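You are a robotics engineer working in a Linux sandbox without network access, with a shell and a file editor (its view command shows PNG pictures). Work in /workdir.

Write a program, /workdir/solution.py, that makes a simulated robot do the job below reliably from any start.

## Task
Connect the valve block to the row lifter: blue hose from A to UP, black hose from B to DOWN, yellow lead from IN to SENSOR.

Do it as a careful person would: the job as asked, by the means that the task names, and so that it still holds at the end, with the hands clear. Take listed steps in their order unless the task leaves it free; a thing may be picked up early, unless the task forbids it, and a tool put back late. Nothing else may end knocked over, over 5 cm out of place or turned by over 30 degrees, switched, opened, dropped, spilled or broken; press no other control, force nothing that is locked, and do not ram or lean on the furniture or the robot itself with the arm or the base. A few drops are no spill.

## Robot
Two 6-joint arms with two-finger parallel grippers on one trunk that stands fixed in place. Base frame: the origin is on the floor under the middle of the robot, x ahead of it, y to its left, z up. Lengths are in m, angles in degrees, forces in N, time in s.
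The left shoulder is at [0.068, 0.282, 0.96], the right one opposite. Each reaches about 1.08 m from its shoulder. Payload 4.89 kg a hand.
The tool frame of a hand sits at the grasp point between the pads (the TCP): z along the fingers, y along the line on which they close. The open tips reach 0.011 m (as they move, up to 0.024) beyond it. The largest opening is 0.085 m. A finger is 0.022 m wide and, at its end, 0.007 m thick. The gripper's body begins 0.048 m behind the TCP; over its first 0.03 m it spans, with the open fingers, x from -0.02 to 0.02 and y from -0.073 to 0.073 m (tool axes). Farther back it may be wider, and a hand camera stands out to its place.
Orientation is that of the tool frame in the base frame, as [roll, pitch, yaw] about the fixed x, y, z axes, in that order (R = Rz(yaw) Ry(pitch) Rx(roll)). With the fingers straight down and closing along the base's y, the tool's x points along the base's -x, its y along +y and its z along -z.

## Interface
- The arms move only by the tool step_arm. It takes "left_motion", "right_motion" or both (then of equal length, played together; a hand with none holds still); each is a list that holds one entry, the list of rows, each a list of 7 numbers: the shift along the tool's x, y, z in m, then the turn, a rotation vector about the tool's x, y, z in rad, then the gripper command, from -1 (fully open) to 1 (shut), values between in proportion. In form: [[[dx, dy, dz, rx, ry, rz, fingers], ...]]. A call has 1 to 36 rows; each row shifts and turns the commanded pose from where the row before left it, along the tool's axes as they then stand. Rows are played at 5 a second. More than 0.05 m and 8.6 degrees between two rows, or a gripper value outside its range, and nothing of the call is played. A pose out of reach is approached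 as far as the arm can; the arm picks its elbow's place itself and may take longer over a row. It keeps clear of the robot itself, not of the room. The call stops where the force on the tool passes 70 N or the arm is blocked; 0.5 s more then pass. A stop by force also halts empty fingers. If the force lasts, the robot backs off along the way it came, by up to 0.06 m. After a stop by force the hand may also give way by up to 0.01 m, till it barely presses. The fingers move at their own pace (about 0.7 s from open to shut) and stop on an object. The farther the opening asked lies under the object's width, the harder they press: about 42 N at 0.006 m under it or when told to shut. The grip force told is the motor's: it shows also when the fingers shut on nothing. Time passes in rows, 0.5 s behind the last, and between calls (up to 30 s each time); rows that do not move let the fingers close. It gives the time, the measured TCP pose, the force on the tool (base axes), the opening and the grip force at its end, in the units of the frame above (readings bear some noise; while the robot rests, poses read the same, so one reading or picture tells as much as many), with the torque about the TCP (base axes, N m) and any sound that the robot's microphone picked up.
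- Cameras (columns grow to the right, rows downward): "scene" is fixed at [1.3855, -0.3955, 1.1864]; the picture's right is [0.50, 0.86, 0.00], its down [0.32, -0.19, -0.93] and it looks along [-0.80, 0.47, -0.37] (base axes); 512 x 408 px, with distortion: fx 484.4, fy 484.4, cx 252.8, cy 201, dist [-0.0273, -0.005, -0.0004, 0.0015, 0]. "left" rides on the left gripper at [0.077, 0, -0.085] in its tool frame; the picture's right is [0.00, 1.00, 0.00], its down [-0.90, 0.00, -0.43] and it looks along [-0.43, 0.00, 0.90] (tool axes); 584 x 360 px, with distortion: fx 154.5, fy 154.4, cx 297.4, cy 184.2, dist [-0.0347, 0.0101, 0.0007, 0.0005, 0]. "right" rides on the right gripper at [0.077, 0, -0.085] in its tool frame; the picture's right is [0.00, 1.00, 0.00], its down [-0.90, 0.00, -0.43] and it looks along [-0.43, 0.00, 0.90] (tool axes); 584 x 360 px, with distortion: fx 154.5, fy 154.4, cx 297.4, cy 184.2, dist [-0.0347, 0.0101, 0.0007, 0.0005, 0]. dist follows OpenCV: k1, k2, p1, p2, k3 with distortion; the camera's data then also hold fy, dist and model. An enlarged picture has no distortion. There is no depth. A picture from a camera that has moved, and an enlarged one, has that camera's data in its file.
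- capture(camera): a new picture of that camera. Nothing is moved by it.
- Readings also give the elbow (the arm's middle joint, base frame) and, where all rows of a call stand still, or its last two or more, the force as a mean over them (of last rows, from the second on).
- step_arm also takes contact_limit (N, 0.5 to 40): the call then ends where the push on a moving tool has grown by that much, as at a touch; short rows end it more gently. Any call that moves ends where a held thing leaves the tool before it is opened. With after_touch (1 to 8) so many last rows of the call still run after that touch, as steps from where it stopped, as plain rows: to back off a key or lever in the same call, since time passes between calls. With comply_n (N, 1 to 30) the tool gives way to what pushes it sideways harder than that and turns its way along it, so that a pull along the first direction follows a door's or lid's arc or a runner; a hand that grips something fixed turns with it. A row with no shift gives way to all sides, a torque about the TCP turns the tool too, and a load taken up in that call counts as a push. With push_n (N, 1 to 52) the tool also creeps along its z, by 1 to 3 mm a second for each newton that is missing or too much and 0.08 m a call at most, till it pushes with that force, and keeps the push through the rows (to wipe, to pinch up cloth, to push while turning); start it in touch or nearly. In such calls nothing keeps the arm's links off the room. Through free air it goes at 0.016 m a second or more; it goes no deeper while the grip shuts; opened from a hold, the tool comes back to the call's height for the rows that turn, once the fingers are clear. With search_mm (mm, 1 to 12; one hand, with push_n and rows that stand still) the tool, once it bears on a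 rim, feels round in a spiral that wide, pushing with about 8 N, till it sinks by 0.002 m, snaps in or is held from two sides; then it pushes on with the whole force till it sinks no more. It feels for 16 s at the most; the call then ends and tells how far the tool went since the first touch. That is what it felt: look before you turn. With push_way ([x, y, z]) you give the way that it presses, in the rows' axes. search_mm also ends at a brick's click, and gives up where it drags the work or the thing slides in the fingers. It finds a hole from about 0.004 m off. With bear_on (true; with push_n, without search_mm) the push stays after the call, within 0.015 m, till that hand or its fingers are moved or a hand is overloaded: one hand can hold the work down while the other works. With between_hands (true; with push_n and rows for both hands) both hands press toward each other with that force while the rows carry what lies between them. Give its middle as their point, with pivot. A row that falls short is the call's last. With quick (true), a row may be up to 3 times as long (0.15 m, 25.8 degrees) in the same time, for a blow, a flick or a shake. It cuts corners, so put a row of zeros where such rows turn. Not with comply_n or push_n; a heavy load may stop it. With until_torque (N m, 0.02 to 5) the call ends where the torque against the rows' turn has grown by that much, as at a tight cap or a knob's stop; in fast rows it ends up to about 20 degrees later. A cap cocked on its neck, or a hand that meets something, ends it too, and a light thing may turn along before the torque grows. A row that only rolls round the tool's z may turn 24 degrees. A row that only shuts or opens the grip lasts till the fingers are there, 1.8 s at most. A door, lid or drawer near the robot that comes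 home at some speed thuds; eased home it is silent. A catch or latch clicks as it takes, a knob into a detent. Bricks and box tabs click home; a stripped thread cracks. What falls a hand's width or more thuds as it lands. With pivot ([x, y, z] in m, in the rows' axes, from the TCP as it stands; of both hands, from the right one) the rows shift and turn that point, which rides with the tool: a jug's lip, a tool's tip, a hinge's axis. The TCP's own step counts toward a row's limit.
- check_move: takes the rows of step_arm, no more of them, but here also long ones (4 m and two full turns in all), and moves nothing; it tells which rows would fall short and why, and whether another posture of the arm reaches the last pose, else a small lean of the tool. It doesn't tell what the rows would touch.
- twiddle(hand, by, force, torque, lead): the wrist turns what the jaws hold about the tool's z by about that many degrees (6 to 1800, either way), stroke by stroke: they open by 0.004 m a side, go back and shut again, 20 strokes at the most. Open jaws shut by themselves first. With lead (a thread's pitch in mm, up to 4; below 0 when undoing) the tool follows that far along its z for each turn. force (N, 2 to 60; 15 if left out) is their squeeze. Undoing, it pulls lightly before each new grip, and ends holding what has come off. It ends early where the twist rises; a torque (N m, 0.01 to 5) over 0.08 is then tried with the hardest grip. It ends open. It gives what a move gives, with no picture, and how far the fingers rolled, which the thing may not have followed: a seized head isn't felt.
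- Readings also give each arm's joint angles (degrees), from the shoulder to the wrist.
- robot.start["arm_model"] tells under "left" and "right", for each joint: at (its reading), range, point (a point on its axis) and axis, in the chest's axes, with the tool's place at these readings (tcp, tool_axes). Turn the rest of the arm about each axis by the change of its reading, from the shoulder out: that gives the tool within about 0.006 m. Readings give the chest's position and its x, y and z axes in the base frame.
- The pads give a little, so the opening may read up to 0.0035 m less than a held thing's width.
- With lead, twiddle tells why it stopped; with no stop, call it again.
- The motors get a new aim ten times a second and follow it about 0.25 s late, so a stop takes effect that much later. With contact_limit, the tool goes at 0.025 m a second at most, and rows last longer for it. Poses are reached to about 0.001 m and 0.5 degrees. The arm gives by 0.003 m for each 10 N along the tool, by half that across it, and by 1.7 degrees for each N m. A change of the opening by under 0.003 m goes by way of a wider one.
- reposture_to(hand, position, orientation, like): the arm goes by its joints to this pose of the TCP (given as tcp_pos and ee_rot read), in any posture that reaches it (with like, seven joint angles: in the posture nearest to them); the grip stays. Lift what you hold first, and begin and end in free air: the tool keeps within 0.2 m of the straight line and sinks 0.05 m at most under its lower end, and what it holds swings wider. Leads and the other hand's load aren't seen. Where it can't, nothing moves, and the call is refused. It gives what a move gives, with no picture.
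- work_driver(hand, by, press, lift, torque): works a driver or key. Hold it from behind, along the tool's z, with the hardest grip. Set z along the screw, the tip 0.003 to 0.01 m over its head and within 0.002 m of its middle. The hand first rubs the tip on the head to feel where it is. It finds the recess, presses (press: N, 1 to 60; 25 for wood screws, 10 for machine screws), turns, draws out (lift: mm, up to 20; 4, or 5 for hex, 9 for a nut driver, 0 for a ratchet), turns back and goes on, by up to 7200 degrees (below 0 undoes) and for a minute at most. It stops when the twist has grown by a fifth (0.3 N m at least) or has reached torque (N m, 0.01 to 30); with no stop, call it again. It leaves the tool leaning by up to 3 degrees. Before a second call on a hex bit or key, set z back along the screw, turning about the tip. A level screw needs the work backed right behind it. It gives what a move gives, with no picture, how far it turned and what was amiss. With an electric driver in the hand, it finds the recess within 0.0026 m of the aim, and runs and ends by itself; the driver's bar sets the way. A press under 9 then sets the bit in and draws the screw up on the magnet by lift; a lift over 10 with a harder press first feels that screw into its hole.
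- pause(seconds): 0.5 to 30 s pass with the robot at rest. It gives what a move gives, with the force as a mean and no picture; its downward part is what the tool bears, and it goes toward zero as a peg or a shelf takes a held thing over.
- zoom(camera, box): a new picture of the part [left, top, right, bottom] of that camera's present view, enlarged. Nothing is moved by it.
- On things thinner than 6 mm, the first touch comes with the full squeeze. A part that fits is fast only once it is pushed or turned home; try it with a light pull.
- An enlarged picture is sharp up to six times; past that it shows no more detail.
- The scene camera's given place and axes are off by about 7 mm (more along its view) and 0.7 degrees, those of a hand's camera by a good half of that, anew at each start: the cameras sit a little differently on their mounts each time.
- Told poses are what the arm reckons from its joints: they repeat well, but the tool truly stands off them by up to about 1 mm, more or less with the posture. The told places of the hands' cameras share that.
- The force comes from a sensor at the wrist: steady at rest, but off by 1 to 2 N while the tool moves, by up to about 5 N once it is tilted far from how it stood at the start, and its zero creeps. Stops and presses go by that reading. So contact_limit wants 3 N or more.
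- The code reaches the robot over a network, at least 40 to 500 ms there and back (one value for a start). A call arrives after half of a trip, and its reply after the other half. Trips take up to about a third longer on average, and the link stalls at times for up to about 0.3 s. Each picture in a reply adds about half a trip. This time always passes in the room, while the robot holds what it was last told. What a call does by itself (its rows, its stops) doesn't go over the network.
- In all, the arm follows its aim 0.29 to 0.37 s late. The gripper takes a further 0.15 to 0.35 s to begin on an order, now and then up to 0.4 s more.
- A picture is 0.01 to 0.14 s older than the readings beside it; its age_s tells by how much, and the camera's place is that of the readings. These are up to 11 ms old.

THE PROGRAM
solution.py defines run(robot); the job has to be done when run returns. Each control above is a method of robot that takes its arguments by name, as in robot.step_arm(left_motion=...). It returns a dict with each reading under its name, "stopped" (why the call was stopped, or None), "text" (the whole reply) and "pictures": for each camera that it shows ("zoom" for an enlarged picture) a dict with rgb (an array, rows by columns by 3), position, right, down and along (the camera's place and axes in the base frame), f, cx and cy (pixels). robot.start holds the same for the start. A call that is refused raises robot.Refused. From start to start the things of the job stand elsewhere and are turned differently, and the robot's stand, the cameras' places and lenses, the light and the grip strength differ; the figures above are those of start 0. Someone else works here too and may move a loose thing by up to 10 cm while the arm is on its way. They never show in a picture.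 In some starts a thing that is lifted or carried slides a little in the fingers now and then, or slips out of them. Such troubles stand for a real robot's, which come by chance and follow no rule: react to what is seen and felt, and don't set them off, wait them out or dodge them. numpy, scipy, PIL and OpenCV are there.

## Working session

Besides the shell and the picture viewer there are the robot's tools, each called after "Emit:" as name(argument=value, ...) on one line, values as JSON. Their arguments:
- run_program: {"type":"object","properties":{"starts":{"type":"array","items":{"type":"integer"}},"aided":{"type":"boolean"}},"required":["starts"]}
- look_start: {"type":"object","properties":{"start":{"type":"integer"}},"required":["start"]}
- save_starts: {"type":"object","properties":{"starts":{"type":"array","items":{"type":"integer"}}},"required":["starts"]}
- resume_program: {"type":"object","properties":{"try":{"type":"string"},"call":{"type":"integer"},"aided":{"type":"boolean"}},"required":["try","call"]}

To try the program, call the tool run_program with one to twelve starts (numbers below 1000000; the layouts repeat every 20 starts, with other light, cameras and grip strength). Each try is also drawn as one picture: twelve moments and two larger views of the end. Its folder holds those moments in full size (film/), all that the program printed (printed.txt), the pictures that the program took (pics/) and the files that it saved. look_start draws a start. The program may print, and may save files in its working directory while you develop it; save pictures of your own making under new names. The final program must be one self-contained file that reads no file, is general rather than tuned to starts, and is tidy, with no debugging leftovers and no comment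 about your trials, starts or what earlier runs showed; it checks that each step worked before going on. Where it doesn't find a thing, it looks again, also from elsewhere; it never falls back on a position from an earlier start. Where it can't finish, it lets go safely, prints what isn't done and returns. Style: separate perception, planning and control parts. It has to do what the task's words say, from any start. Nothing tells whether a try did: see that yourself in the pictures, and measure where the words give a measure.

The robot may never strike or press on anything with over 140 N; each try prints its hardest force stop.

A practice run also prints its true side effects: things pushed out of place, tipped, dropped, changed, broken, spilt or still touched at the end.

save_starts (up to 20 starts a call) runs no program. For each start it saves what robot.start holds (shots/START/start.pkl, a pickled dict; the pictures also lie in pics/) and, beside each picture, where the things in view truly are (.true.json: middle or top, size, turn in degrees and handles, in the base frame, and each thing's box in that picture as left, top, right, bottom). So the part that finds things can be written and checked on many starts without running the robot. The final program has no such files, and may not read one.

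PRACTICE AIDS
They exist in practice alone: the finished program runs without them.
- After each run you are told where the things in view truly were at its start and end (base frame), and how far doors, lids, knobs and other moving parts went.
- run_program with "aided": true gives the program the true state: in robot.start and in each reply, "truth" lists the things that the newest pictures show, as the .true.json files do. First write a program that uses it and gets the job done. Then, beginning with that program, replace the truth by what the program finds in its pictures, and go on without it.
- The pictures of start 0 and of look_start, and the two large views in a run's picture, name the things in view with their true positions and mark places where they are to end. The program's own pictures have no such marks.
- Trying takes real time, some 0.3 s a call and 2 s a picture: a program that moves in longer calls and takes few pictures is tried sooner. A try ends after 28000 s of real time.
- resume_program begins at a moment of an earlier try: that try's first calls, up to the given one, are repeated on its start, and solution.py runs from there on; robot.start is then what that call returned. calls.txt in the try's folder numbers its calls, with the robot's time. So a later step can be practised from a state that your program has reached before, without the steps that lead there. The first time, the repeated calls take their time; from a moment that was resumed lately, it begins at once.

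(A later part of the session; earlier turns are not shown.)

```bash
cd /workdir && ls && wc -l src/*.py && cat build.sh && cat src/21_plan.py
```

```text
__pycache__
b_drag.py
b_go.py
build.sh
core.py
core_v2.py
core_v3.py
d_ins.py
d_left.py
d_log.py
d_map.py
d_res.py
d_survey.py
dev.py
ld.py
mkres.py
mont.py
pics
raw.py
runs
shots
sm.py
solution.py
src
src_v1
src_v2
src_v3
start0
t1.py
t10.py
t11.py
t12.py
t13.py
t14.py
t15.py
t16.py
t17.py
t18.py
t2.py
t3.py
t4.py
t5.py
t6.py
t7.py
t8.py
t9.py
v
  143 src/00_head.py
   60 src/10_picture.py
  216 src/11_blocks.py
  256 src/12_plugs.py
   59 src/20_arm.py
  282 src/21_plan.py
  101 src/30_hand.py
  497 src/31_job.py
 1614 total
#!/bin/bash
# usage: build.sh [extra dev file]  -> solution.py ; core.py always
cd /workdir; cat src/*.py > core.py
if [ -n "$1" ]; then cat core.py "$1" > solution.py; else cp core.py solution.py; fi
python3 -c "import ast;ast.parse(open('solution.py').read())"
TILTS = (15.0, 8.0, 22.0, 30.0, 38.0)   # of the wrist, back from a plug's pin; the handiest first
ROLLS = (0.0, 8.0, -8.0, 16.0, -16.0, 24.0, -24.0)     # about a port's axis, to lengthen the reach
TWISTS = (0.0, 12.0, -12.0, 24.0, -24.0)               # of the fingers from a lying plug's axis
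FULL_HOLDS = (0.0, 0.005)               # how far the fingers are set back on a plug that is to go in
END_HOLDS = (-0.008, -0.013, -0.018, 0.011)            # and on one that is only moved
SAFE_HEIGHT = 0.135                     # of the TCP over the bench: the fingers pass over the blocks
STAND_OFF = PIN_LENGTH + 0.012          # from the face to the body's front, before a push
RELEASE_OPENING = 0.028
CABLE_OPENING = 0.018
LOW_TIPS, HIGH_TIPS = 0.0015, 0.0045    # over the bench: high fingertips pass over a flat cable
NO_CLUTTER = Clutter(np.zeros((0, 3)), np.zeros(0, bool), np.zeros(0, bool))


def gripper_points(gap):
    """Points on the outside of the gripper and its camera, in the tool's frame."""
    tip, pad = fingertip_reach(gap), gap / 2
    finger = [(FINGER_HALF_WIDTH, pad, tip), (FINGER_HALF_WIDTH, pad + FINGER_THICKNESS, tip),
              (0.008, pad + 0.015, tip - 0.008), (FINGER_HALF_WIDTH, pad + FINGER_THICKNESS, tip - 0.02),
              (0.008, pad + 0.017, tip - 0.028), (0.0195, pad + 0.017, tip - 0.04), (0.0195, pad, tip - 0.04),
              (0.0135, pad + 0.034, tip - 0.047), (0.0135, pad / 2 + 0.052, -0.044), (0.0135, 0.07, -0.06),
              (0.0135, 0.068, -0.078), (0.02, 0.03, -0.048), (0.02, 0.0, -0.048)]
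    body = [(x, y, z) for x, y in ((0.04, 0.0), (0.03, 0.03), (0.0, 0.045)) for z in (-0.078, -0.11, -0.15)]
    body += [(0.075, 0.02, -0.078), (0.075, 0.02, -0.12)]
    mirrored = [(side * x, other * y, z) for x, y, z in finger + body for side in (1, -1) for other in (1, -1)]
    return np.array(mirrored + [(0.102, y, z) for y in (-0.016, 0.016) for z in (-0.08, -0.11)])


def plug_corners(plug, margin=0.0):
    """The corners of a box round a plug."""
    size = BODY_CORNER + margin
    return plug.to_world(list(product((-PLUG_LENGTH - margin, PIN_LENGTH + margin), (-size, size), (-size, size))))


def tool_for_corner(corner, heading, tilt, gap):
    """The tool pose that has the rear edge of its fingertips, the lowest one, at a point."""
    tool = Frame.tool(corner, heading, tilt)
    return tool.shifted(-tool.axes @ [FINGER_HALF_WIDTH, 0.0, fingertip_reach(gap)])


def lean_of(held):
    """The tool's tilt at which a plug, given in the tool's frame, lies level."""
    return np.degrees(np.arctan2(held.axes[2, 0], -held.axes[0, 0]))


def tool_holding(place, held, depth=0.0):
    """The tool pose that brings a held plug in line with a frame, such as a port's, with
    the front of its body at a depth beyond the frame's origin."""
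    tool = Frame.tool([depth, 0.0, 0.0], -np.degrees(np.arcsin(held.axes[1, 0])), lean_of(held))
    return place @ tool.shifted(-tool.axes @ held.origin)


@dataclass(frozen=True)
class Grasp:
    """A hold on a plug's body. With a twist, the plug turns into line as the fingers close."""
    tilt: float = TILTS[0]
    twist: float = 0.0
    set_back: float = 0.0
    play: float = 0.008
    tips: float = LOW_TIPS

    @property
    def opening(self):
        return 2 * (BODY_CORNER + FINGER_HALF_WIDTH * abs(np.sin(np.radians(self.twist))) + self.play)

    def tool(self, site, plug):
        reach = FINGER_HALF_WIDTH * np.cos(np.radians(self.tilt))
        middle = plug.to_world([-0.004 - self.set_back - reach, 0.0, 0.0])
        sink = min(0.006 + 0.006 * np.sin(np.radians(self.tilt)), site.height(middle) - self.tips)
        heading = plug.heading + self.twist
        return tool_for_corner(middle - reach * direction(heading) - sink * UP, heading, self.tilt, 2 * BODY_CORNER)

    def held(self, site, plug):
        """The plug's frame in the tool's, once the fingers have closed."""
        return replace(self, twist=0.0).tool(site, plug).inverse() @ plug


def hanging_cable(first, second):
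    """Points along the bow that a lead will make between two ports."""
    share = np.linspace(0.0, 1.0, 200)[:, None]
    weights = [(1 - share) ** 3, 3 * share * (1 - share) ** 2, 3 * share ** 2 * (1 - share), share ** 3]
    for arm in np.arange(0.02, 0.4, 0.005):
        corners = [port.to_world([-PLUG_LENGTH - out, 0, 0]) for port, out in ((first, 0), (first, arm), (second, arm), (second, 0))]
        bow = sum(weight * corner for weight, corner in zip(weights, corners))
        if np.linalg.norm(np.diff(bow, axis=0), axis=1).sum() > CABLE_LENGTH - 0.01:
            break
    return np.vstack([bow] + [port.to_world(-share * [PLUG_LENGTH, 0, 0])[::10] for port in (first, second)])


@dataclass(frozen=True)
class Planner:
    """Chooses poses for one arm among the blocks, the plugs that sit in ports and the clutter."""
    arm: Arm
    site: Site
    filled_ports: list
    clutter: Clutter = NO_CLUTTER

    def clearance(self, tool, gap):
        """How far the gripper keeps from the blocks, the things round them and the seated plugs."""
        points = tool.to_world(gripper_points(gap))
        seated = [box_distance(port.to_local(points), (-0.045, -0.009, -0.009), (0.0, 0.009, 0.009)) for port in self.filled_ports]
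        return float(np.min([self.site.distance(points), *seated]))

    def room(self, tool, gap):
        """The least clearance on the way straight down to a pose."""
        return min(self.clearance(tool.shifted(rise * UP), gap) for rise in (0.0, 0.015, 0.03, 0.05))

    def reaches_from_above(self, tool):
        return self.arm.reaches(tool) and self.arm.reaches(Frame(self.site.at_height(tool.origin, SAFE_HEIGHT + 0.015), tool.axes))

    def clutter_under(self, tool, opening, margin):
        """How many tall points of the clutter, and how many in all, lie under or between the fingertips."""
        tips = Frame.level(tool.to_world([0.0, 0.0, fingertip_reach(opening)]), tool_angles(tool)[0])
        local = np.abs(tips.to_local(self.clutter.points))
        under = (local[:, 0] < FINGER_HALF_WIDTH + margin) & (local[:, 1] < opening / 2 + FINGER_THICKNESS + margin)
        return int(np.count_nonzero(under & self.clutter.tall)), int(np.count_nonzero(under))

    # -- At a port ---------------------------------------------------------------------

    def way_in(self, port, held):
        """The port's frame, rolled as far as the arm needs to push a held plug in, or None."""
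        for roll in ROLLS:
            way = port.nudged([0.0, 0.0, 0.0, np.radians(roll), 0.0, 0.0])
            if (self.clearance(tool_holding(way, held), RELEASE_OPENING) > -0.001
                    and self.arm.reaches(tool_holding(way, held, 0.015))
                    and self.reaches_from_above(tool_holding(way, held, -STAND_OFF))):
                return way
        return None

    def hold_at(self, port):
        """A hold on a plug that sticks in a port: the way in and the plug's frame in the tool's, or None."""
        for tilt in TILTS:
            held = Grasp(tilt, set_back=0.001).held(self.site, port)
            if way := self.way_in(port, held):
                return way, held
        return None

    def ports_in_reach(self):
        return sum(self.hold_at(port) is not None for port in self.site.ports.values())

    # -- On the bench ------------------------------------------------------------------

    def grasp(self, plug, port=None):
        """The best grasp of a lying plug, or None. Given a port, it has to suit that too."""
        near = replace(self, clutter=self.clutter.only(np.linalg.norm(self.clutter.points - plug.origin, axis=1) < 0.08))
        options = []
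        set_backs = FULL_HOLDS if port else FULL_HOLDS + END_HOLDS
        for values in product(TILTS, TWISTS, set_backs, (0.008, 0.004), (LOW_TIPS, HIGH_TIPS)):
            grasp = Grasp(*values)
            tool = grasp.tool(self.site, plug)
            bite = self.site.height(plug.to_world([-BODY_LENGTH / 2, 0, 0])) - self.site.height(tool.to_world([0, 0, fingertip_reach(2 * BODY_CORNER)]))
            tall, any_height = near.clutter_under(tool, grasp.opening, 0.002)
            if bite < -0.001 or (tall if grasp.tips == HIGH_TIPS else any_height) > 2:
                continue
            room = self.room(tool, grasp.opening)
            if room > 0.002:
                cost = (abs(grasp.tilt - TILTS[0]) / 10 + abs(grasp.twist) / 10 + abs(grasp.set_back) / 0.004
                        + (0.008 - grasp.play) / 0.006 + max(0.002 - bite, 0) / 0.001 + max(0.008 - room, 0) / 0.002
                        + any_height / 100 + near.clutter_under(tool, grasp.opening, 0.008)[0] / 30)
                options.append((cost, grasp, tool))
        for _, grasp, tool in sorted(options, key=lambda option: option[0])[:40]:
            if self.reaches_from_above(tool) and (port is None or self.way_in(port, grasp.held(self.site, plug))):
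                return grasp
        return None

    def crowding(self, plug):
        """How hard it would be to grasp a plug at a place: 0 in the open, infinite where it can't be done."""
        tool = Grasp().tool(self.site, plug)
        room = self.room(tool, Grasp().opening)
        if (room < 0.006 or self.site.distance(plug_corners(plug)).min() < 0.004
                or box_distance(self.site.bench.to_local(plug.origin), *WORK_AREA) > 0
                or self.clutter_under(tool, Grasp().opening, 0.006)[0]):
            return np.inf
        return (max(0.02 - room, 0) / 0.01 + self.clutter_under(tool, Grasp().opening, 0.008)[1] / 60
                + self.clutter_under(tool, Grasp().opening, 0.025)[0] / 40)

    def foreseeing(self, connections):
        """The planner as it will be once the pairs of ports are connected."""
        cables = np.vstack([hanging_cable(*pair) for pair in connections])
        return replace(self, filled_ports=[port for pair in connections for port in pair], clutter=self.clutter.with_tall(cables))

    def would_wind(self, plug, port):
        """Whether a plug would have to be carried over two or more seated leads to get to its port.
        With its cable under them, that would tie them together."""
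        ends = sorted([self.site.along(plug.origin), self.site.along(port.origin)])
        return sum(ends[0] < self.site.along(filled.origin) < ends[1] for filled in self.filled_ports) >= 2

    def is_hemmed_in(self, plug, port):
        """Whether a plug lies under the seated leads near their ports, or would wind round them."""
        middle = plug.to_world([-BODY_LENGTH / 2, 0.0, 0.0])
        tool = Grasp().tool(self.site, plug)
        near_port = any(np.linalg.norm((middle - filled.origin)[:2]) < 0.125 for filled in self.filled_ports)
        return self.would_wind(plug, port) or near_port and self.clutter_under(tool, Grasp().opening, 0.012)[0] > 0

    def place_near(self, port):
        """A place near its port where a plug can be laid and grasped again, or None."""
        options = []
        side = np.sign(self.site.along(port.origin))
        for depth, along, turn in product(np.arange(-0.07, 0.0, 0.015), np.arange(-0.18, 0.181, 0.015), (0.0, 25.0, -25.0, 50.0, -50.0)):
            place = Frame.level(self.site.at_height(port.to_world([depth, along, 0.0]), BODY_FLAT), port.heading + turn)
            if not self.would_wind(place, port):
                options.append((self.crowding(place) + abs(along) / 0.08 + abs(turn - 15 * side) / 50, place))
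        for cost, place in sorted(options, key=lambda option: option[0])[:30]:
            if np.isfinite(cost) and self.reaches_from_above(Grasp().tool(self.site, place)):
                return place
        return None

    def cable_grips(self, cable):
        """Tool poses that pinch a traced cable, each with the cable's length up to the plug."""
        spacing = np.linalg.norm(cable[1].origin - cable[0].origin)
        for index in range(4, len(cable) - 2, 2):
            for twist, tilt in product((0.0, 20.0, -20.0), (5.0, 20.0, 35.0)):
                middle = Frame.level(self.site.at_height(cable[index].origin, 0.0), cable[index].heading + twist)
                grip = tool_for_corner(middle.to_world([-FINGER_HALF_WIDTH * np.cos(np.radians(tilt)), 0.0, 0.0]),
                                       middle.heading, tilt, 2 * CABLE_RADIUS)
                if (self.clutter_under(grip, CABLE_OPENING, 0.002)[1] <= 2 and self.room(grip, CABLE_OPENING) > 0.004
                        and self.reaches_from_above(grip)):
                    yield grip, index * spacing
                    break

    def pull(self, plug, cable, random, bundled):
        """How to draw a plug into the open by its cable, given as traced: the tool poses at the grip
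        and at the end of the pull, or None. If bundled, a cable that lies against it may be pinched
        too. The choice varies from call to call."""
        site, clutter = self.site, self.clutter
        line = np.array([frame.origin for frame in cable])
        off_line = np.linalg.norm(clutter.points[:, None, :2] - line[None, :, :2], axis=-1).min(axis=1)
        pinched = (off_line < 0.006) & clutter.own | (off_line < CABLE_OPENING / 2) & ~clutter.tall & bundled
        others = replace(self, clutter=clutter.only(~pinched))
        boot = site.at_height(plug.to_world([-PLUG_LENGTH, 0.0, 0.0]), BODY_FLAT)
        options = []
        for (grip, length), turn, travel in product(islice(others.cable_grips(cable), 0, 15, 3), np.arange(-90.0, 91.0, 15.0),
                                                    (0.04, 0.07, 0.1, 0.14, 0.18, 0.22)):
            heading = heading_of(boot - grip.origin) + turn
            drawn = Frame.level(boot - (travel - PLUG_LENGTH) * direction(heading), heading)
            end = tool_for_corner(site.at_height(boot - (travel + length + FINGER_HALF_WIDTH) * direction(heading), 0.012),
                                  heading, tool_angles(grip)[1], 2 * CABLE_RADIUS)
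            snags = site.distance(np.linspace(boot, drawn.origin, 12)[2:]).min() < BODY_CORNER
            if box_distance(site.bench.to_local(end.origin), *WORK_AREA) < 0.06:
                options.append((min(others.crowding(drawn), 8.0) + 3 * snags + travel / 0.12 + length / 0.1 + abs(turn) / 60
                                + random.uniform(0.0, 1.0), grip, end))
        for _, grip, end in sorted(options, key=lambda option: option[0]):
            way = straight_way(self.arm, grip.shifted(0.012 * UP), end, 0.015)
            if (all(self.clearance(tool, CABLE_OPENING) > 0.004 and others.clutter_under(tool, 0.0, 0.0)[0] <= 2 for tool in way)
                    and self.reaches_from_above(end)):
                return grip, end
        return None

    def carry(self, start, goal, held, height):
        """The tool poses that take a held plug from a start to a goal at a height over the bench,
        or None if that way is not clear."""
        lifted, over = (tool.shifted((height - self.site.height(tool.to_world(held.origin))) * UP) for tool in (start, goal))
        clear = all(self.clearance(tool, 2 * BODY_CORNER) > 0.002 and self.site.distance(plug_corners(tool @ held)).min() > 0.002
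                    for tool in straight_way(self.arm, lifted, over, 0.01))
        return [lifted, over, goal] if clear else None

    # -- Views -------------------------------------------------------------------------

    def view_from_above(self, mount, target, height):
        """A tool pose from which the camera looks down on a point, as steeply as the arm's reach allows."""
        outward = heading_of(target - self.arm.base)
        for back, tilt, facing in product((0.0, 0.05, 0.1, 0.15, 0.22), (0.0, 15.0, 30.0), (self.site.bench.heading, outward)):
            tool = tool_with_camera_at(mount, self.site.at_height(target - back * direction(outward), height), facing, tilt)
            sight = (tool @ mount).to_local(target)
            if -0.65 < sight[1] / sight[2] < 0.0 and self.clearance(tool, FULL_OPENING) > 0.012 and self.arm.reaches(tool):
                return tool
        return None


def tool_with_camera_at(mount, position, heading, tilt):
    tool = Frame.tool(position, heading, tilt)
    return tool.shifted(-tool.axes @ mount.origin)


def calibration_views(arm, mount, block):
    """Tool poses that see a block's holes from well-spread sides."""
    for side, rise, distance, tilt in ((0, 38, 0.24, 36), (35, 42, 0.22, 22), (-35, 42, 0.22, 22), (0, 55, 0.21, 0)):
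        away = -direction(block.heading + side) * np.cos(np.radians(rise)) + UP * np.sin(np.radians(rise))
        tools = (tool_with_camera_at(mount, block.origin + (distance + more) * away, block.heading + side, tilt)
                 for more in (0.0, 0.04, 0.08))
        yield from islice(filter(arm.reaches, tools), 1)
```

```bash
cd /workdir && cat src/31_job.py
```

```text
class Job:
    """The steps of the job. Each raises Trouble where its check fails."""
    ATTEMPTS = 10                 # at one plug in a round
    ROUNDS = 3                    # of plugging in what is missing and checking it all
    CARRY_HEIGHTS = (0.075, 0.125)  # of a carried plug: over the seated plugs, and over the blocks
    SEARCH_HEIGHT = 1.08          # of the TCP over the floor, while the bench is unknown
    LYING_MATCH, SEATED_MATCH, HELD_MATCH = 0.37, 0.28, 0.23     # the least of a plug's edges with a picture
    PUSHES = (16.0, 21.0)         # the usual push on a plug, and the hardest
    GIVE = np.array([0.00022, 0.00013, 0.00022])     # m for each N: into a port, across it, upward

    def __init__(self, robot):
        self.hand, self.other_hand = Hand(robot, "right"), Hand(robot, "left")
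        self.site = None
        self.tried = set()        # names of the ports that a plug was brought to
        self.filled = set()       # names of the ports whose plug is home
        self.load = None          # the plug in the fingers: its frame in the tool's, and where it lay
        self.failed_grasps = 0    # in a row; a grasp fails unless it gets the plug to its place
        self.random = np.random.default_rng(0)

    @property
    def filled_ports(self):
        return [self.site.ports[name] for name in self.filled]

    @property
    def missing(self):
        return [(colour, name) for colour, name in PLUGS if name not in self.filled]

    @property
    def planner(self):
        return Planner(self.hand.arm, self.site, self.filled_ports)

    def planner_round(self, plug, colour, pictures):
        """A planner that knows what the pictures show besides a plug."""
        return replace(self.planner, clutter=find_clutter(pictures, self.site, self.filled, plug, colour))

    def seated_end(self, colour):
        """The port that holds an end of a lead, or None."""
        return next((self.site.ports[name] for lead, name in PLUGS if lead == colour and name in self.filled), None)

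    # -- Getting about -----------------------------------------------------------------

    def rise(self):
        """Lifts the hand straight up until it may pass over the blocks."""
        lack = SAFE_HEIGHT - self.site.height(self.hand.aim.origin)
        if lack > 0.002:
            self.hand.travel(self.hand.aim.shifted(lack * UP), step=0.025)

    def go_to(self, tool):
        """Brings the empty hand to a pose by way of the safe height."""
        self.rise()
        lack = SAFE_HEIGHT - self.site.height(tool.origin)
        self.hand.travel(*([tool.shifted(lack * UP)] if lack > 0.002 else []), tool)

    def hover(self):
        """Takes the hand to a place high over the bench, in front of the blocks."""
        place = self.site.bench.to_world([-0.2, 0.0, 0.33])
        self.go_to(Frame.tool(place, heading_of(place - self.hand.arm.base), 0.0))

    def park_other_hand(self):
        """Takes the idle hand up and back, out of the way."""
        base = self.other_hand.arm.base
        self.other_hand.travel(Frame.tool(base + [0.34, -0.14 * np.sign(base[1]), 0.46], 0.0, 0.0))

    # -- The blocks --------------------------------------------------------------------

    def survey(self):
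        """Finds and measures the ports, and settles on the hand that reaches them best."""
        self.park_other_hand()
        self.measure_site(self.search_blocks())
        if replace(self.planner, arm=self.other_hand.arm).ports_in_reach() > self.planner.ports_in_reach():
            self.hover()
            self.hand, self.other_hand = self.other_hand, self.hand
            self.park_other_hand()
            self.hover()
            self.measure_site(self.site.blocks)

    def search_blocks(self):
        """Looks round until both blocks are found."""
        blocks = []

        def viewpoints():
            for x, y, heading in ((0.5, -0.1, 45), (0.62, -0.12, 90), (0.45, -0.05, 0), (0.45, 0.05, -45), (0.45, -0.3, 20)):
                yield Frame.tool([x, y, self.SEARCH_HEIGHT], heading, 10.0)
                for sideways in (-0.16, 0.16) if blocks else ():
                    place = blocks[0].to_world([-0.2, sideways, 0.0])
                    yield Frame.tool([place[0], place[1], self.SEARCH_HEIGHT], blocks[0].heading, 15.0)

        size = np.array(self.hand.lens["rgb"].shape[1::-1])
        for tool in filter(self.hand.arm.reaches, viewpoints()):
            self.hand.travel(tool)
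            for left in (0.25, 0.04, 0.46):
                for block in find_blocks(self.hand.zoom(size * [left, 0.17], size * [left + 0.5, 0.67])):
                    if all(np.linalg.norm(block.origin - other.origin) > 0.1 for other in blocks):
                        blocks.append(block)
                if len(blocks) == 2:
                    return blocks
        raise Trouble("the two blocks were not found")

    def measure_site(self, blocks):
        """Measures the ports from close by, and with them how the camera sits on the hand."""
        hand = self.hand
        outline = face_points(grid([-0.095, 0.095], [-0.045, 0.05]))
        sightings = []
        for round_number in range(3):
            for block in blocks:
                for tool in calibration_views(hand.arm, hand.mount, block.shifted(0.015 * round_number * UP)):
                    hand.travel(tool)
                    sightings += sight_holes(hand.look(block.to_world(outline)), blocks)
            counts = [sum(sighting[1] == index for sighting in sightings) for index in range(len(blocks))]
            if min(counts) >= 5 and sum(counts) >= 14:
                mount_error, measured, misfit = adjust_blocks_and_mount(sightings, blocks)
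                port_indices = read_port_names(sightings)
                if misfit < 0.0006 and port_indices:
                    hand.mount_error = mount_error
                    self.site = Site(measured, port_indices)
                    return
        raise Trouble("the ports could not be measured and their labels read")

    # -- Finding a plug ----------------------------------------------------------------

    def look_down(self, target, height, reach):
        """A picture of the bench within a reach (ahead and sideways) of a point, or None."""
        tool = self.planner.view_from_above(self.hand.mount, target, height)
        if tool is None:
            return None
        self.rise()
        self.hand.opening = FULL_OPENING
        self.go_to(tool)
        corners = [(ahead * reach[0], sideways * reach[1], 0.0) for ahead in (-1, 1) for sideways in (-1, 1)]
        return self.hand.look(Frame.level(self.site.at_height(target, 0.0), tool_angles(tool)[0]).to_world(corners))

    def overviews(self, places):
        """Pictures of the bench round some places, given in its frame; each is taken when asked
        for, and never twice from the very same spot."""
        targets = (self.site.bench.to_world([*(place + self.random.uniform(-0.015, 0.015, 2)), 0.0]) for place in places)
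        return filter(None, (self.look_down(target, 0.34, (0.17, 0.24)) for target in targets))

    def inspect(self, colour, rough):
        """Looks at a plug from close above. Returns the picture and the plug's frame, or None."""
        picture = self.look_down(rough.to_world([-BODY_LENGTH / 2, 0.0, 0.0]), 0.225, (0.055, 0.08))
        for guess in find_plugs(picture, self.site, colour, self.filled_ports) if picture else ():
            match, plug = fit_plug(picture, colour, guess, [0.002, 0.002, 0.002, 0.12, 0.06, 0.08],
                                   [0.005, 0.005, 0.002, 0.2, 0.1, 0.2])
            if match > self.LYING_MATCH:
                return picture, plug
        return None

    def locate(self, colour, port):
        """Finds a loose plug of a colour; of two, the one on the port's side. Returns as inspect does."""
        side = np.sign(self.site.along(port.origin))
        places = [(-0.09, 0.2 * side), (-0.09, -0.2 * side), (-0.13, 0.0), (-0.03, 0.33 * side), (-0.2, 0.1 * side), (-0.03, 0.08 * side)]
        later = []
        for count, picture in enumerate(self.overviews(places), 1):
            later += find_plugs(picture, self.site, colour, self.filled_ports)
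            later.sort(key=lambda rough: side * self.site.along(rough.origin))
            while later and (self.seated_end(colour) or side * self.site.along(later[-1].origin) > (0.1 if count == 1 else -0.06)):
                if found := self.inspect(colour, later.pop()):
                    return found
        return next(filter(None, (self.inspect(colour, rough) for rough in reversed(later))), None)

    def follow_lead(self, colour):
        """Follows a lead from its seated end to where the other plug has to be; returns that frame."""
        seated = self.seated_end(colour)
        middle = self.site.bench.to_world([-0.1, 0.0, 0.0]) + [*self.random.uniform(-0.04, 0.04, 2), 0.0]
        picture = seated and self.look_down(middle, 0.36, (0.2, 0.38))
        if not picture:
            raise Trouble(f"no loose {colour} plug was found")
        end = trace_cable(picture, self.site, seated, colour, CABLE_LENGTH)[-1]
        return Frame.level(end.to_world([-PLUG_LENGTH, 0.0, 0.0]), end.heading + 180.0)

    # -- Picking up and laying down ----------------------------------------------------

    def lower_onto(self, tool):
        """Lowers the open fingers by feel; the bench may stop them just short."""
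        if not self.hand.move(tool, step=0.004, contact_limit=4.0):
            short = self.hand.distance_to(tool)
            if short > 0.003:
                raise Trouble(f"the fingers met something {short * 1000:.0f} mm before the grasp")
            self.hand.move(self.hand.aim.shifted(0.001 * UP))

    def check_grip(self):
        if not 2 * BODY_FLAT - 0.002 < self.hand.gap < 2 * BODY_CORNER + 0.0012:
            raise Trouble(f"the fingers hold no plug: they stand {self.hand.gap * 1000:.1f} mm apart")

    def pick_up(self, colour, plug, grasp):
        """Grasps a lying plug after a last look from just above it."""
        hand, site = self.hand, self.site
        hand.opening = grasp.opening
        self.go_to(grasp.tool(site, plug).shifted(0.028 * UP))
        picture = hand.look(plug_corners(plug, 0.006))
        match, plug = fit_plug(picture, colour, plug, [0.002, 0.002, 0.001, 0.05, 0.04, 0.04], [0.004, 0.004, 0.002, 0.15, 0.1, 0.1])
        if match < self.LYING_MATCH or colour_share(picture, site, plug, colour) < 0.5:
            raise Trouble(f"the {colour} plug is no longer where it was seen")
        self.lower_onto(grasp.tool(site, plug))
        hand.set_opening(0.0)
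        self.check_grip()
        held = grasp.held(site, plug)
        short = (hand.tool.origin - grasp.tool(site, plug).origin)[2]
        self.load = held.shifted(-short * hand.tool.axes[2]), plug

    def carry(self, goal):
        """Takes the held plug over the other leads to a tool pose, feeling for a snag."""
        hand = self.hand
        for height in self.CARRY_HEIGHTS:
            way = self.planner.carry(hand.aim, goal, self.load[0], height)
            arrived = way and hand.move(*way, step=0.005, contact_limit=6.0)
            self.check_grip()
            if arrived:
                return
        raise Trouble("the plug could not be carried to its place")

    def lay_down(self, place):
        """Lays the held plug at a level place on the bench."""
        tool = tool_holding(Frame.level(self.site.at_height(place.origin, BODY_FLAT), place.heading), self.load[0])
        self.carry(tool.shifted(0.012 * UP))
        self.hand.move(tool, step=0.002, contact_limit=4.0)
        self.let_go()

    def let_go(self, opening=RELEASE_OPENING):
        """Opens the fingers a little and draws them off."""
        self.hand.set_opening(opening)
        self.load = None
        self.hand.travel(self.hand.aim.nudged([0.0, 0.0, -0.03, 0.0, 0.0, 0.0]), step=0.015)

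    def pull_free(self, colour, plug):
        """Draws a plug that can't be grasped where it lies into the open, by its cable."""
        hand, site = self.hand, self.site
        self.failed_grasps = 0
        picture = self.look_down(plug.to_world([-0.09, 0.0, 0.0]) + [*self.random.uniform(-0.03, 0.03, 2), 0.0], 0.3, (0.16, 0.24))
        cable = trace_cable(picture, site, plug, colour) if picture else []
        if len(cable) < 7:
            raise Trouble(f"the {colour} plug's cable was not made out")
        planner = self.planner_round(plug, colour, [picture])
        pull = planner.pull(plug, cable, self.random, bundled=False) or planner.pull(plug, cable, self.random, bundled=True)
        if not pull:
            raise Trouble(f"neither the {colour} plug nor its cable can be grasped")
        grip, end = pull
        hand.opening = CABLE_OPENING
        self.go_to(grip.shifted(0.015 * UP))
        hand.move(grip.shifted(-0.003 * UP), step=0.002, contact_limit=3.5)
        hand.move(hand.aim.shifted(0.0005 * UP))
        hand.set_opening(0.0)
        if not 0.0012 < hand.gap < 4 * CABLE_RADIUS + 0.001:
            raise Trouble(f"the fingers hold no cable: they stand {hand.gap * 1000:.1f} mm apart")
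        lifted = grip.shifted(0.012 * UP)
        if not hand.move(lifted, end, step=0.005, contact_limit=5.0):
            hand.move(straight_way(hand.arm, hand.aim, lifted, 0.02)[0], step=0.005)      # slackens what has snagged
        self.let_go(CABLE_OPENING)

    def take(self, colour, found, port=None):
        """Picks a found plug up, in a way that suits the port if one is given. Returns False
        if it can't be grasped where it lies, or if that has failed twice."""
        picture, plug = found
        grasp = self.failed_grasps < 2 and self.planner_round(plug, colour, [picture]).grasp(plug, port)
        if grasp:
            self.failed_grasps += 1
            self.pick_up(colour, plug, grasp)
        return bool(grasp)

    def bring_into_open(self, colour, found, port):
        """Moves a plug to where it can be grasped: by a hold on its free end, or else by its cable."""
        picture, plug = found
        if self.failed_grasps < 2 and self.planner_round(plug, colour, [picture]).grasp(plug):
            pictures = [picture, *self.overviews([(-0.07, self.site.along(port.origin))])]
            place = self.planner_round(plug, colour, pictures).place_near(port)
            if place and self.take(colour, found):
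                self.lay_down(place)
                return
        self.pull_free(colour, plug)

    def free_hand(self):
        """Empties the hand after a mishap. A plug goes back to where it lay, or else straight down."""
        hand = self.hand
        hand.aim = hand.tool
        if self.load and hand.gap > 2 * CABLE_RADIUS:
            try:
                self.lay_down(self.load[1])
            except Trouble:
                hand.move(Frame(self.site.at_height(hand.aim.origin, 0.02), hand.aim.axes), step=0.005, contact_limit=4.0)
        self.load = None
        if hand.opening < RELEASE_OPENING:
            hand.set_opening(RELEASE_OPENING)
        self.rise()

    # -- Plugging in -------------------------------------------------------------------

    def see_held(self, colour):
        """Measures how the plug sits in the fingers now, since it may have rolled or slid."""
        hand, (held, origin) = self.hand, self.load
        self.check_grip()
        picture = hand.look(plug_corners(hand.tool @ held, 0.01))
        tool = picture.told @ hand.mount.inverse()
        upright = tool @ Frame(held.origin * [1, 0, 1], Frame.tool(np.zeros(3), 0.0, lean_of(held)).axes.T)
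        roll = np.arccos(np.clip(hand.gap / (2 * BODY_CORNER), BODY_FLAT / BODY_CORNER, 1.0))
        fits = []
        for sign, wide in ((1, 1), (-1, 1), (1, 4)):
            scale = np.array([wide, 1, wide, 1, wide, 1])
            match, plug = fit_plug(picture, colour, upright.nudged([0, 0, 0, sign * roll, 0, 0]),
                                   scale * [0.0015, 0.0005, 0.0015, 0.12, 0.05, 0.01],
                                   scale * [0.002, 0.002, 0.002, 0.4, 0.05, 0.02], slot=hand.gap - 0.0033)
            fits.append((match - 0.012 * wide, plug))
        match, plug = max(fits, key=lambda fit: fit[0])
        if match < self.HELD_MATCH:
            raise Trouble(f"the {colour} plug was not made out in the fingers")
        self.load = tool.inverse() @ plug, origin
        return self.load[0]

    def way_in(self, port):
        way = self.planner.way_in(port, self.load[0])
        if way is None:
            raise Trouble("the plug sits too badly in the fingers")
        return way

    def push_home(self, port, held, idle_force):
        """Pushes the held plug along the port's axis in short steps, giving way sideways as the force
        asks, till it goes no farther. Returns the depth of its front and whether it clicked."""
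        hand = self.hand

        def depth():
            return port.to_local(hand.tool.to_world(held.origin))[0]

        def press(push):
            felt = (hand.force - idle_force) @ port.axes
            hand.move(hand.aim.shifted(port.axes @ (self.GIVE * (felt + [push, 0.0, 0.0]))), step=0.002)
            return hand.heard_click()

        clicked = False
        for push in self.PUSHES:
            for _ in range(12):
                before = depth()
                clicked |= press(push)
                bearing = (idle_force - hand.force) @ port.axes[:, 0] > 0.8 * push
                if depth() - before < 0.0004 and bearing or depth() > (0.002 if clicked else 0.008):
                    break
            if clicked or not -PIN_LENGTH + 0.002 < depth() < 0.008:
                break
        reached = depth()
        press(1.0)
        return reached, clicked

    def insert(self, colour, port):
        """Lines the held plug up by sight and pushes it in; if it meets the rim, it feels for the hole.
        Returns whether it clicked."""
        hand = self.hand
        for attempt in range(3):
            held = self.see_held(colour)
            way = self.way_in(port)
            hand.travel(tool_holding(way, held, -PIN_LENGTH - 0.003), step=0.008)
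            idle_force = hand.force
            if attempt:
                hand.play([hand.row()] * 3, push_n=12.0, search_mm=5.0, push_way=list(map(float, hand.aim.axes.T @ way.axes[:, 0])))
                hand.aim = hand.tool
            clicked = hand.heard_click()
            depth, clicked_now = self.push_home(way, held, idle_force)
            if clicked or clicked_now or depth > -PIN_LENGTH / 2:
                return clicked or clicked_now
            hand.travel(tool_holding(way, held, -STAND_OFF), step=0.004)
        raise Trouble(f"the {colour} plug did not go into its port")

    def see_in_port(self, colour, port):
        """The frame of the plug of a colour that sticks in a port, or None."""
        picture = self.hand.look(plug_corners(port.nudged([-0.005, 0, 0, 0, 0, 0]), 0.008))
        fits = [fit_plug(picture, colour, port.nudged([-0.003, 0, 0, roll, 0, 0]),
                         [0.004, 0.0006, 0.0008, 0.12, 0.04, 0.02], [0.015, 0.001, 0.0015, 0.4, 0.15, 0.06])
                for roll in (0.0, np.radians(30.0))]
        match, plug = max(fits, key=lambda fit: fit[0])
        return plug if match > self.SEATED_MATCH and colour_share(picture, self.site, plug, colour) > 0.6 else None

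    def hold_at(self, port):
        others = [filled for filled in self.filled_ports if filled is not port]
        hold = replace(self.planner, filled_ports=others).hold_at(port)
        if hold is None:
            raise Trouble("the port is out of reach")
        return hold

    def visit_port(self, colour, port):
        """Goes over a port and looks what sticks in it."""
        tool = tool_holding(*self.hold_at(port))
        self.hand.opening = RELEASE_OPENING + 0.01
        self.go_to(tool.nudged([0.0, 0.0, -0.035, 0.0, 0.0, 0.0]))
        return self.see_in_port(colour, port)

    def push_again(self, port, plug):
        """Takes hold of a plug that sticks in its port and pushes it home."""
        hand = self.hand
        way, held = self.hold_at(port)
        tool = tool_holding(way, held).shifted(plug.to_world([-BODY_LENGTH / 2, 0, 0]) - port.to_world([-BODY_LENGTH / 2, 0, 0]))
        hand.opening = RELEASE_OPENING
        hand.travel(tool.nudged([0.0, 0.0, -0.022, 0.0, 0.0, 0.0]))
        self.lower_onto(tool)
        idle_force = hand.force
        hand.set_opening(0.0)
        self.check_grip()
        self.push_home(way, held, idle_force)

    @staticmethod
    def looks_home(plug, port):
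        return plug is not None and port.to_local(plug.origin)[0] > -0.0008

    # -- The whole ---------------------------------------------------------------------

    def persist(self, what, step, attempts):
        """Repeats a step until it returns True; returns whether it did."""
        self.failed_grasps = 0
        for _ in range(attempts):
            try:
                if step():
                    return True
            except Trouble as trouble:
                print(f"{what}: {trouble}")
                self.free_hand()
        return False

    def make_room(self):
        """Lays those plugs aside that the leads connected before them would hem in."""
        pictures = []

        def lay_aside(colour, name, earlier):
            port = self.site.ports[name]
            pairs = [[self.site.ports[end] for end in ends] for _, *ends in earlier]
            pictures[:] = pictures or self.overviews([(-0.09, 0.25), (-0.09, 0.0), (-0.09, -0.25)])
            side = np.sign(self.site.along(port.origin))
            roughs = [rough for picture in pictures for rough in find_plugs(picture, self.site, colour, [])
                      if side * self.site.along(rough.origin) > 0]
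            if not roughs or not self.planner.foreseeing(pairs).is_hemmed_in(roughs[0], port):
                return True
            place = self.planner_round(roughs[0], colour, pictures).foreseeing(pairs).place_near(port)
            pictures.clear()
            found = place and self.inspect(colour, roughs[0])
            if not found:
                return place is None
            if not self.take(colour, found):
                self.pull_free(colour, found[1])
                return False
            self.lay_down(place)
            return True

        for index in range(len(CONNECTIONS) - 1, 0, -1):
            colour, *names = CONNECTIONS[index]
            for name in names:
                self.persist(f"Laying the {colour} plug for {name} aside", lambda: lay_aside(colour, name, CONNECTIONS[:index]), 3)

    def plug_in(self, colour, name):
        """One go at a port. Returns whether its plug is home: it has to look so, and it has to have
        clicked or borne a second push."""
        port = self.site.ports[name]
        if stuck := name in self.tried and self.visit_port(colour, port):
            self.push_again(port, stuck)
            firm = True
        else:
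            found = self.locate(colour, port)
            if not found:
                self.pull_free(colour, self.follow_lead(colour))
                return False
            if not self.take(colour, found, port):
                self.bring_into_open(colour, found, port)
                return False
            self.carry(tool_holding(self.way_in(port), self.load[0], -STAND_OFF))
            self.failed_grasps = 0
            self.tried.add(name)
            firm = self.insert(colour, port)
        self.let_go()
        return firm and self.looks_home(self.see_in_port(colour, port), port)

    def check_all(self):
        """Looks at the seated plugs once more, since a later lead may have tugged one out."""
        for colour, name in reversed(PLUGS):
            port = self.site.ports[name]
            if name in self.filled and not self.looks_home(self.visit_port(colour, port), port):
                print(f"The {colour} plug no longer looks home in {name}")
                self.filled.remove(name)

    def connect_all(self):
        for _ in range(self.ROUNDS):
            for colour, name in self.missing:
                if self.persist(f"The {colour} plug for {name}", lambda: self.plug_in(colour, name), self.ATTEMPTS):
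                    self.filled.add(name)
            self.check_all()
            if not self.missing:
                return

    def withdraw(self):
        if self.site:
            self.free_hand()
            self.hover()


def run(robot):
    job = Job(robot)
    for steps in ((job.survey, job.make_room, job.connect_all), (job.withdraw,)):
        try:
            for step in steps:
                step()
        except Trouble as trouble:
            print(f"Stopped: {trouble}")
    missing = ", ".join(f"{colour} to {name}" for colour, name in job.missing)
    print(f"Not done: {missing}" if missing else "All six plugs are home.")
```

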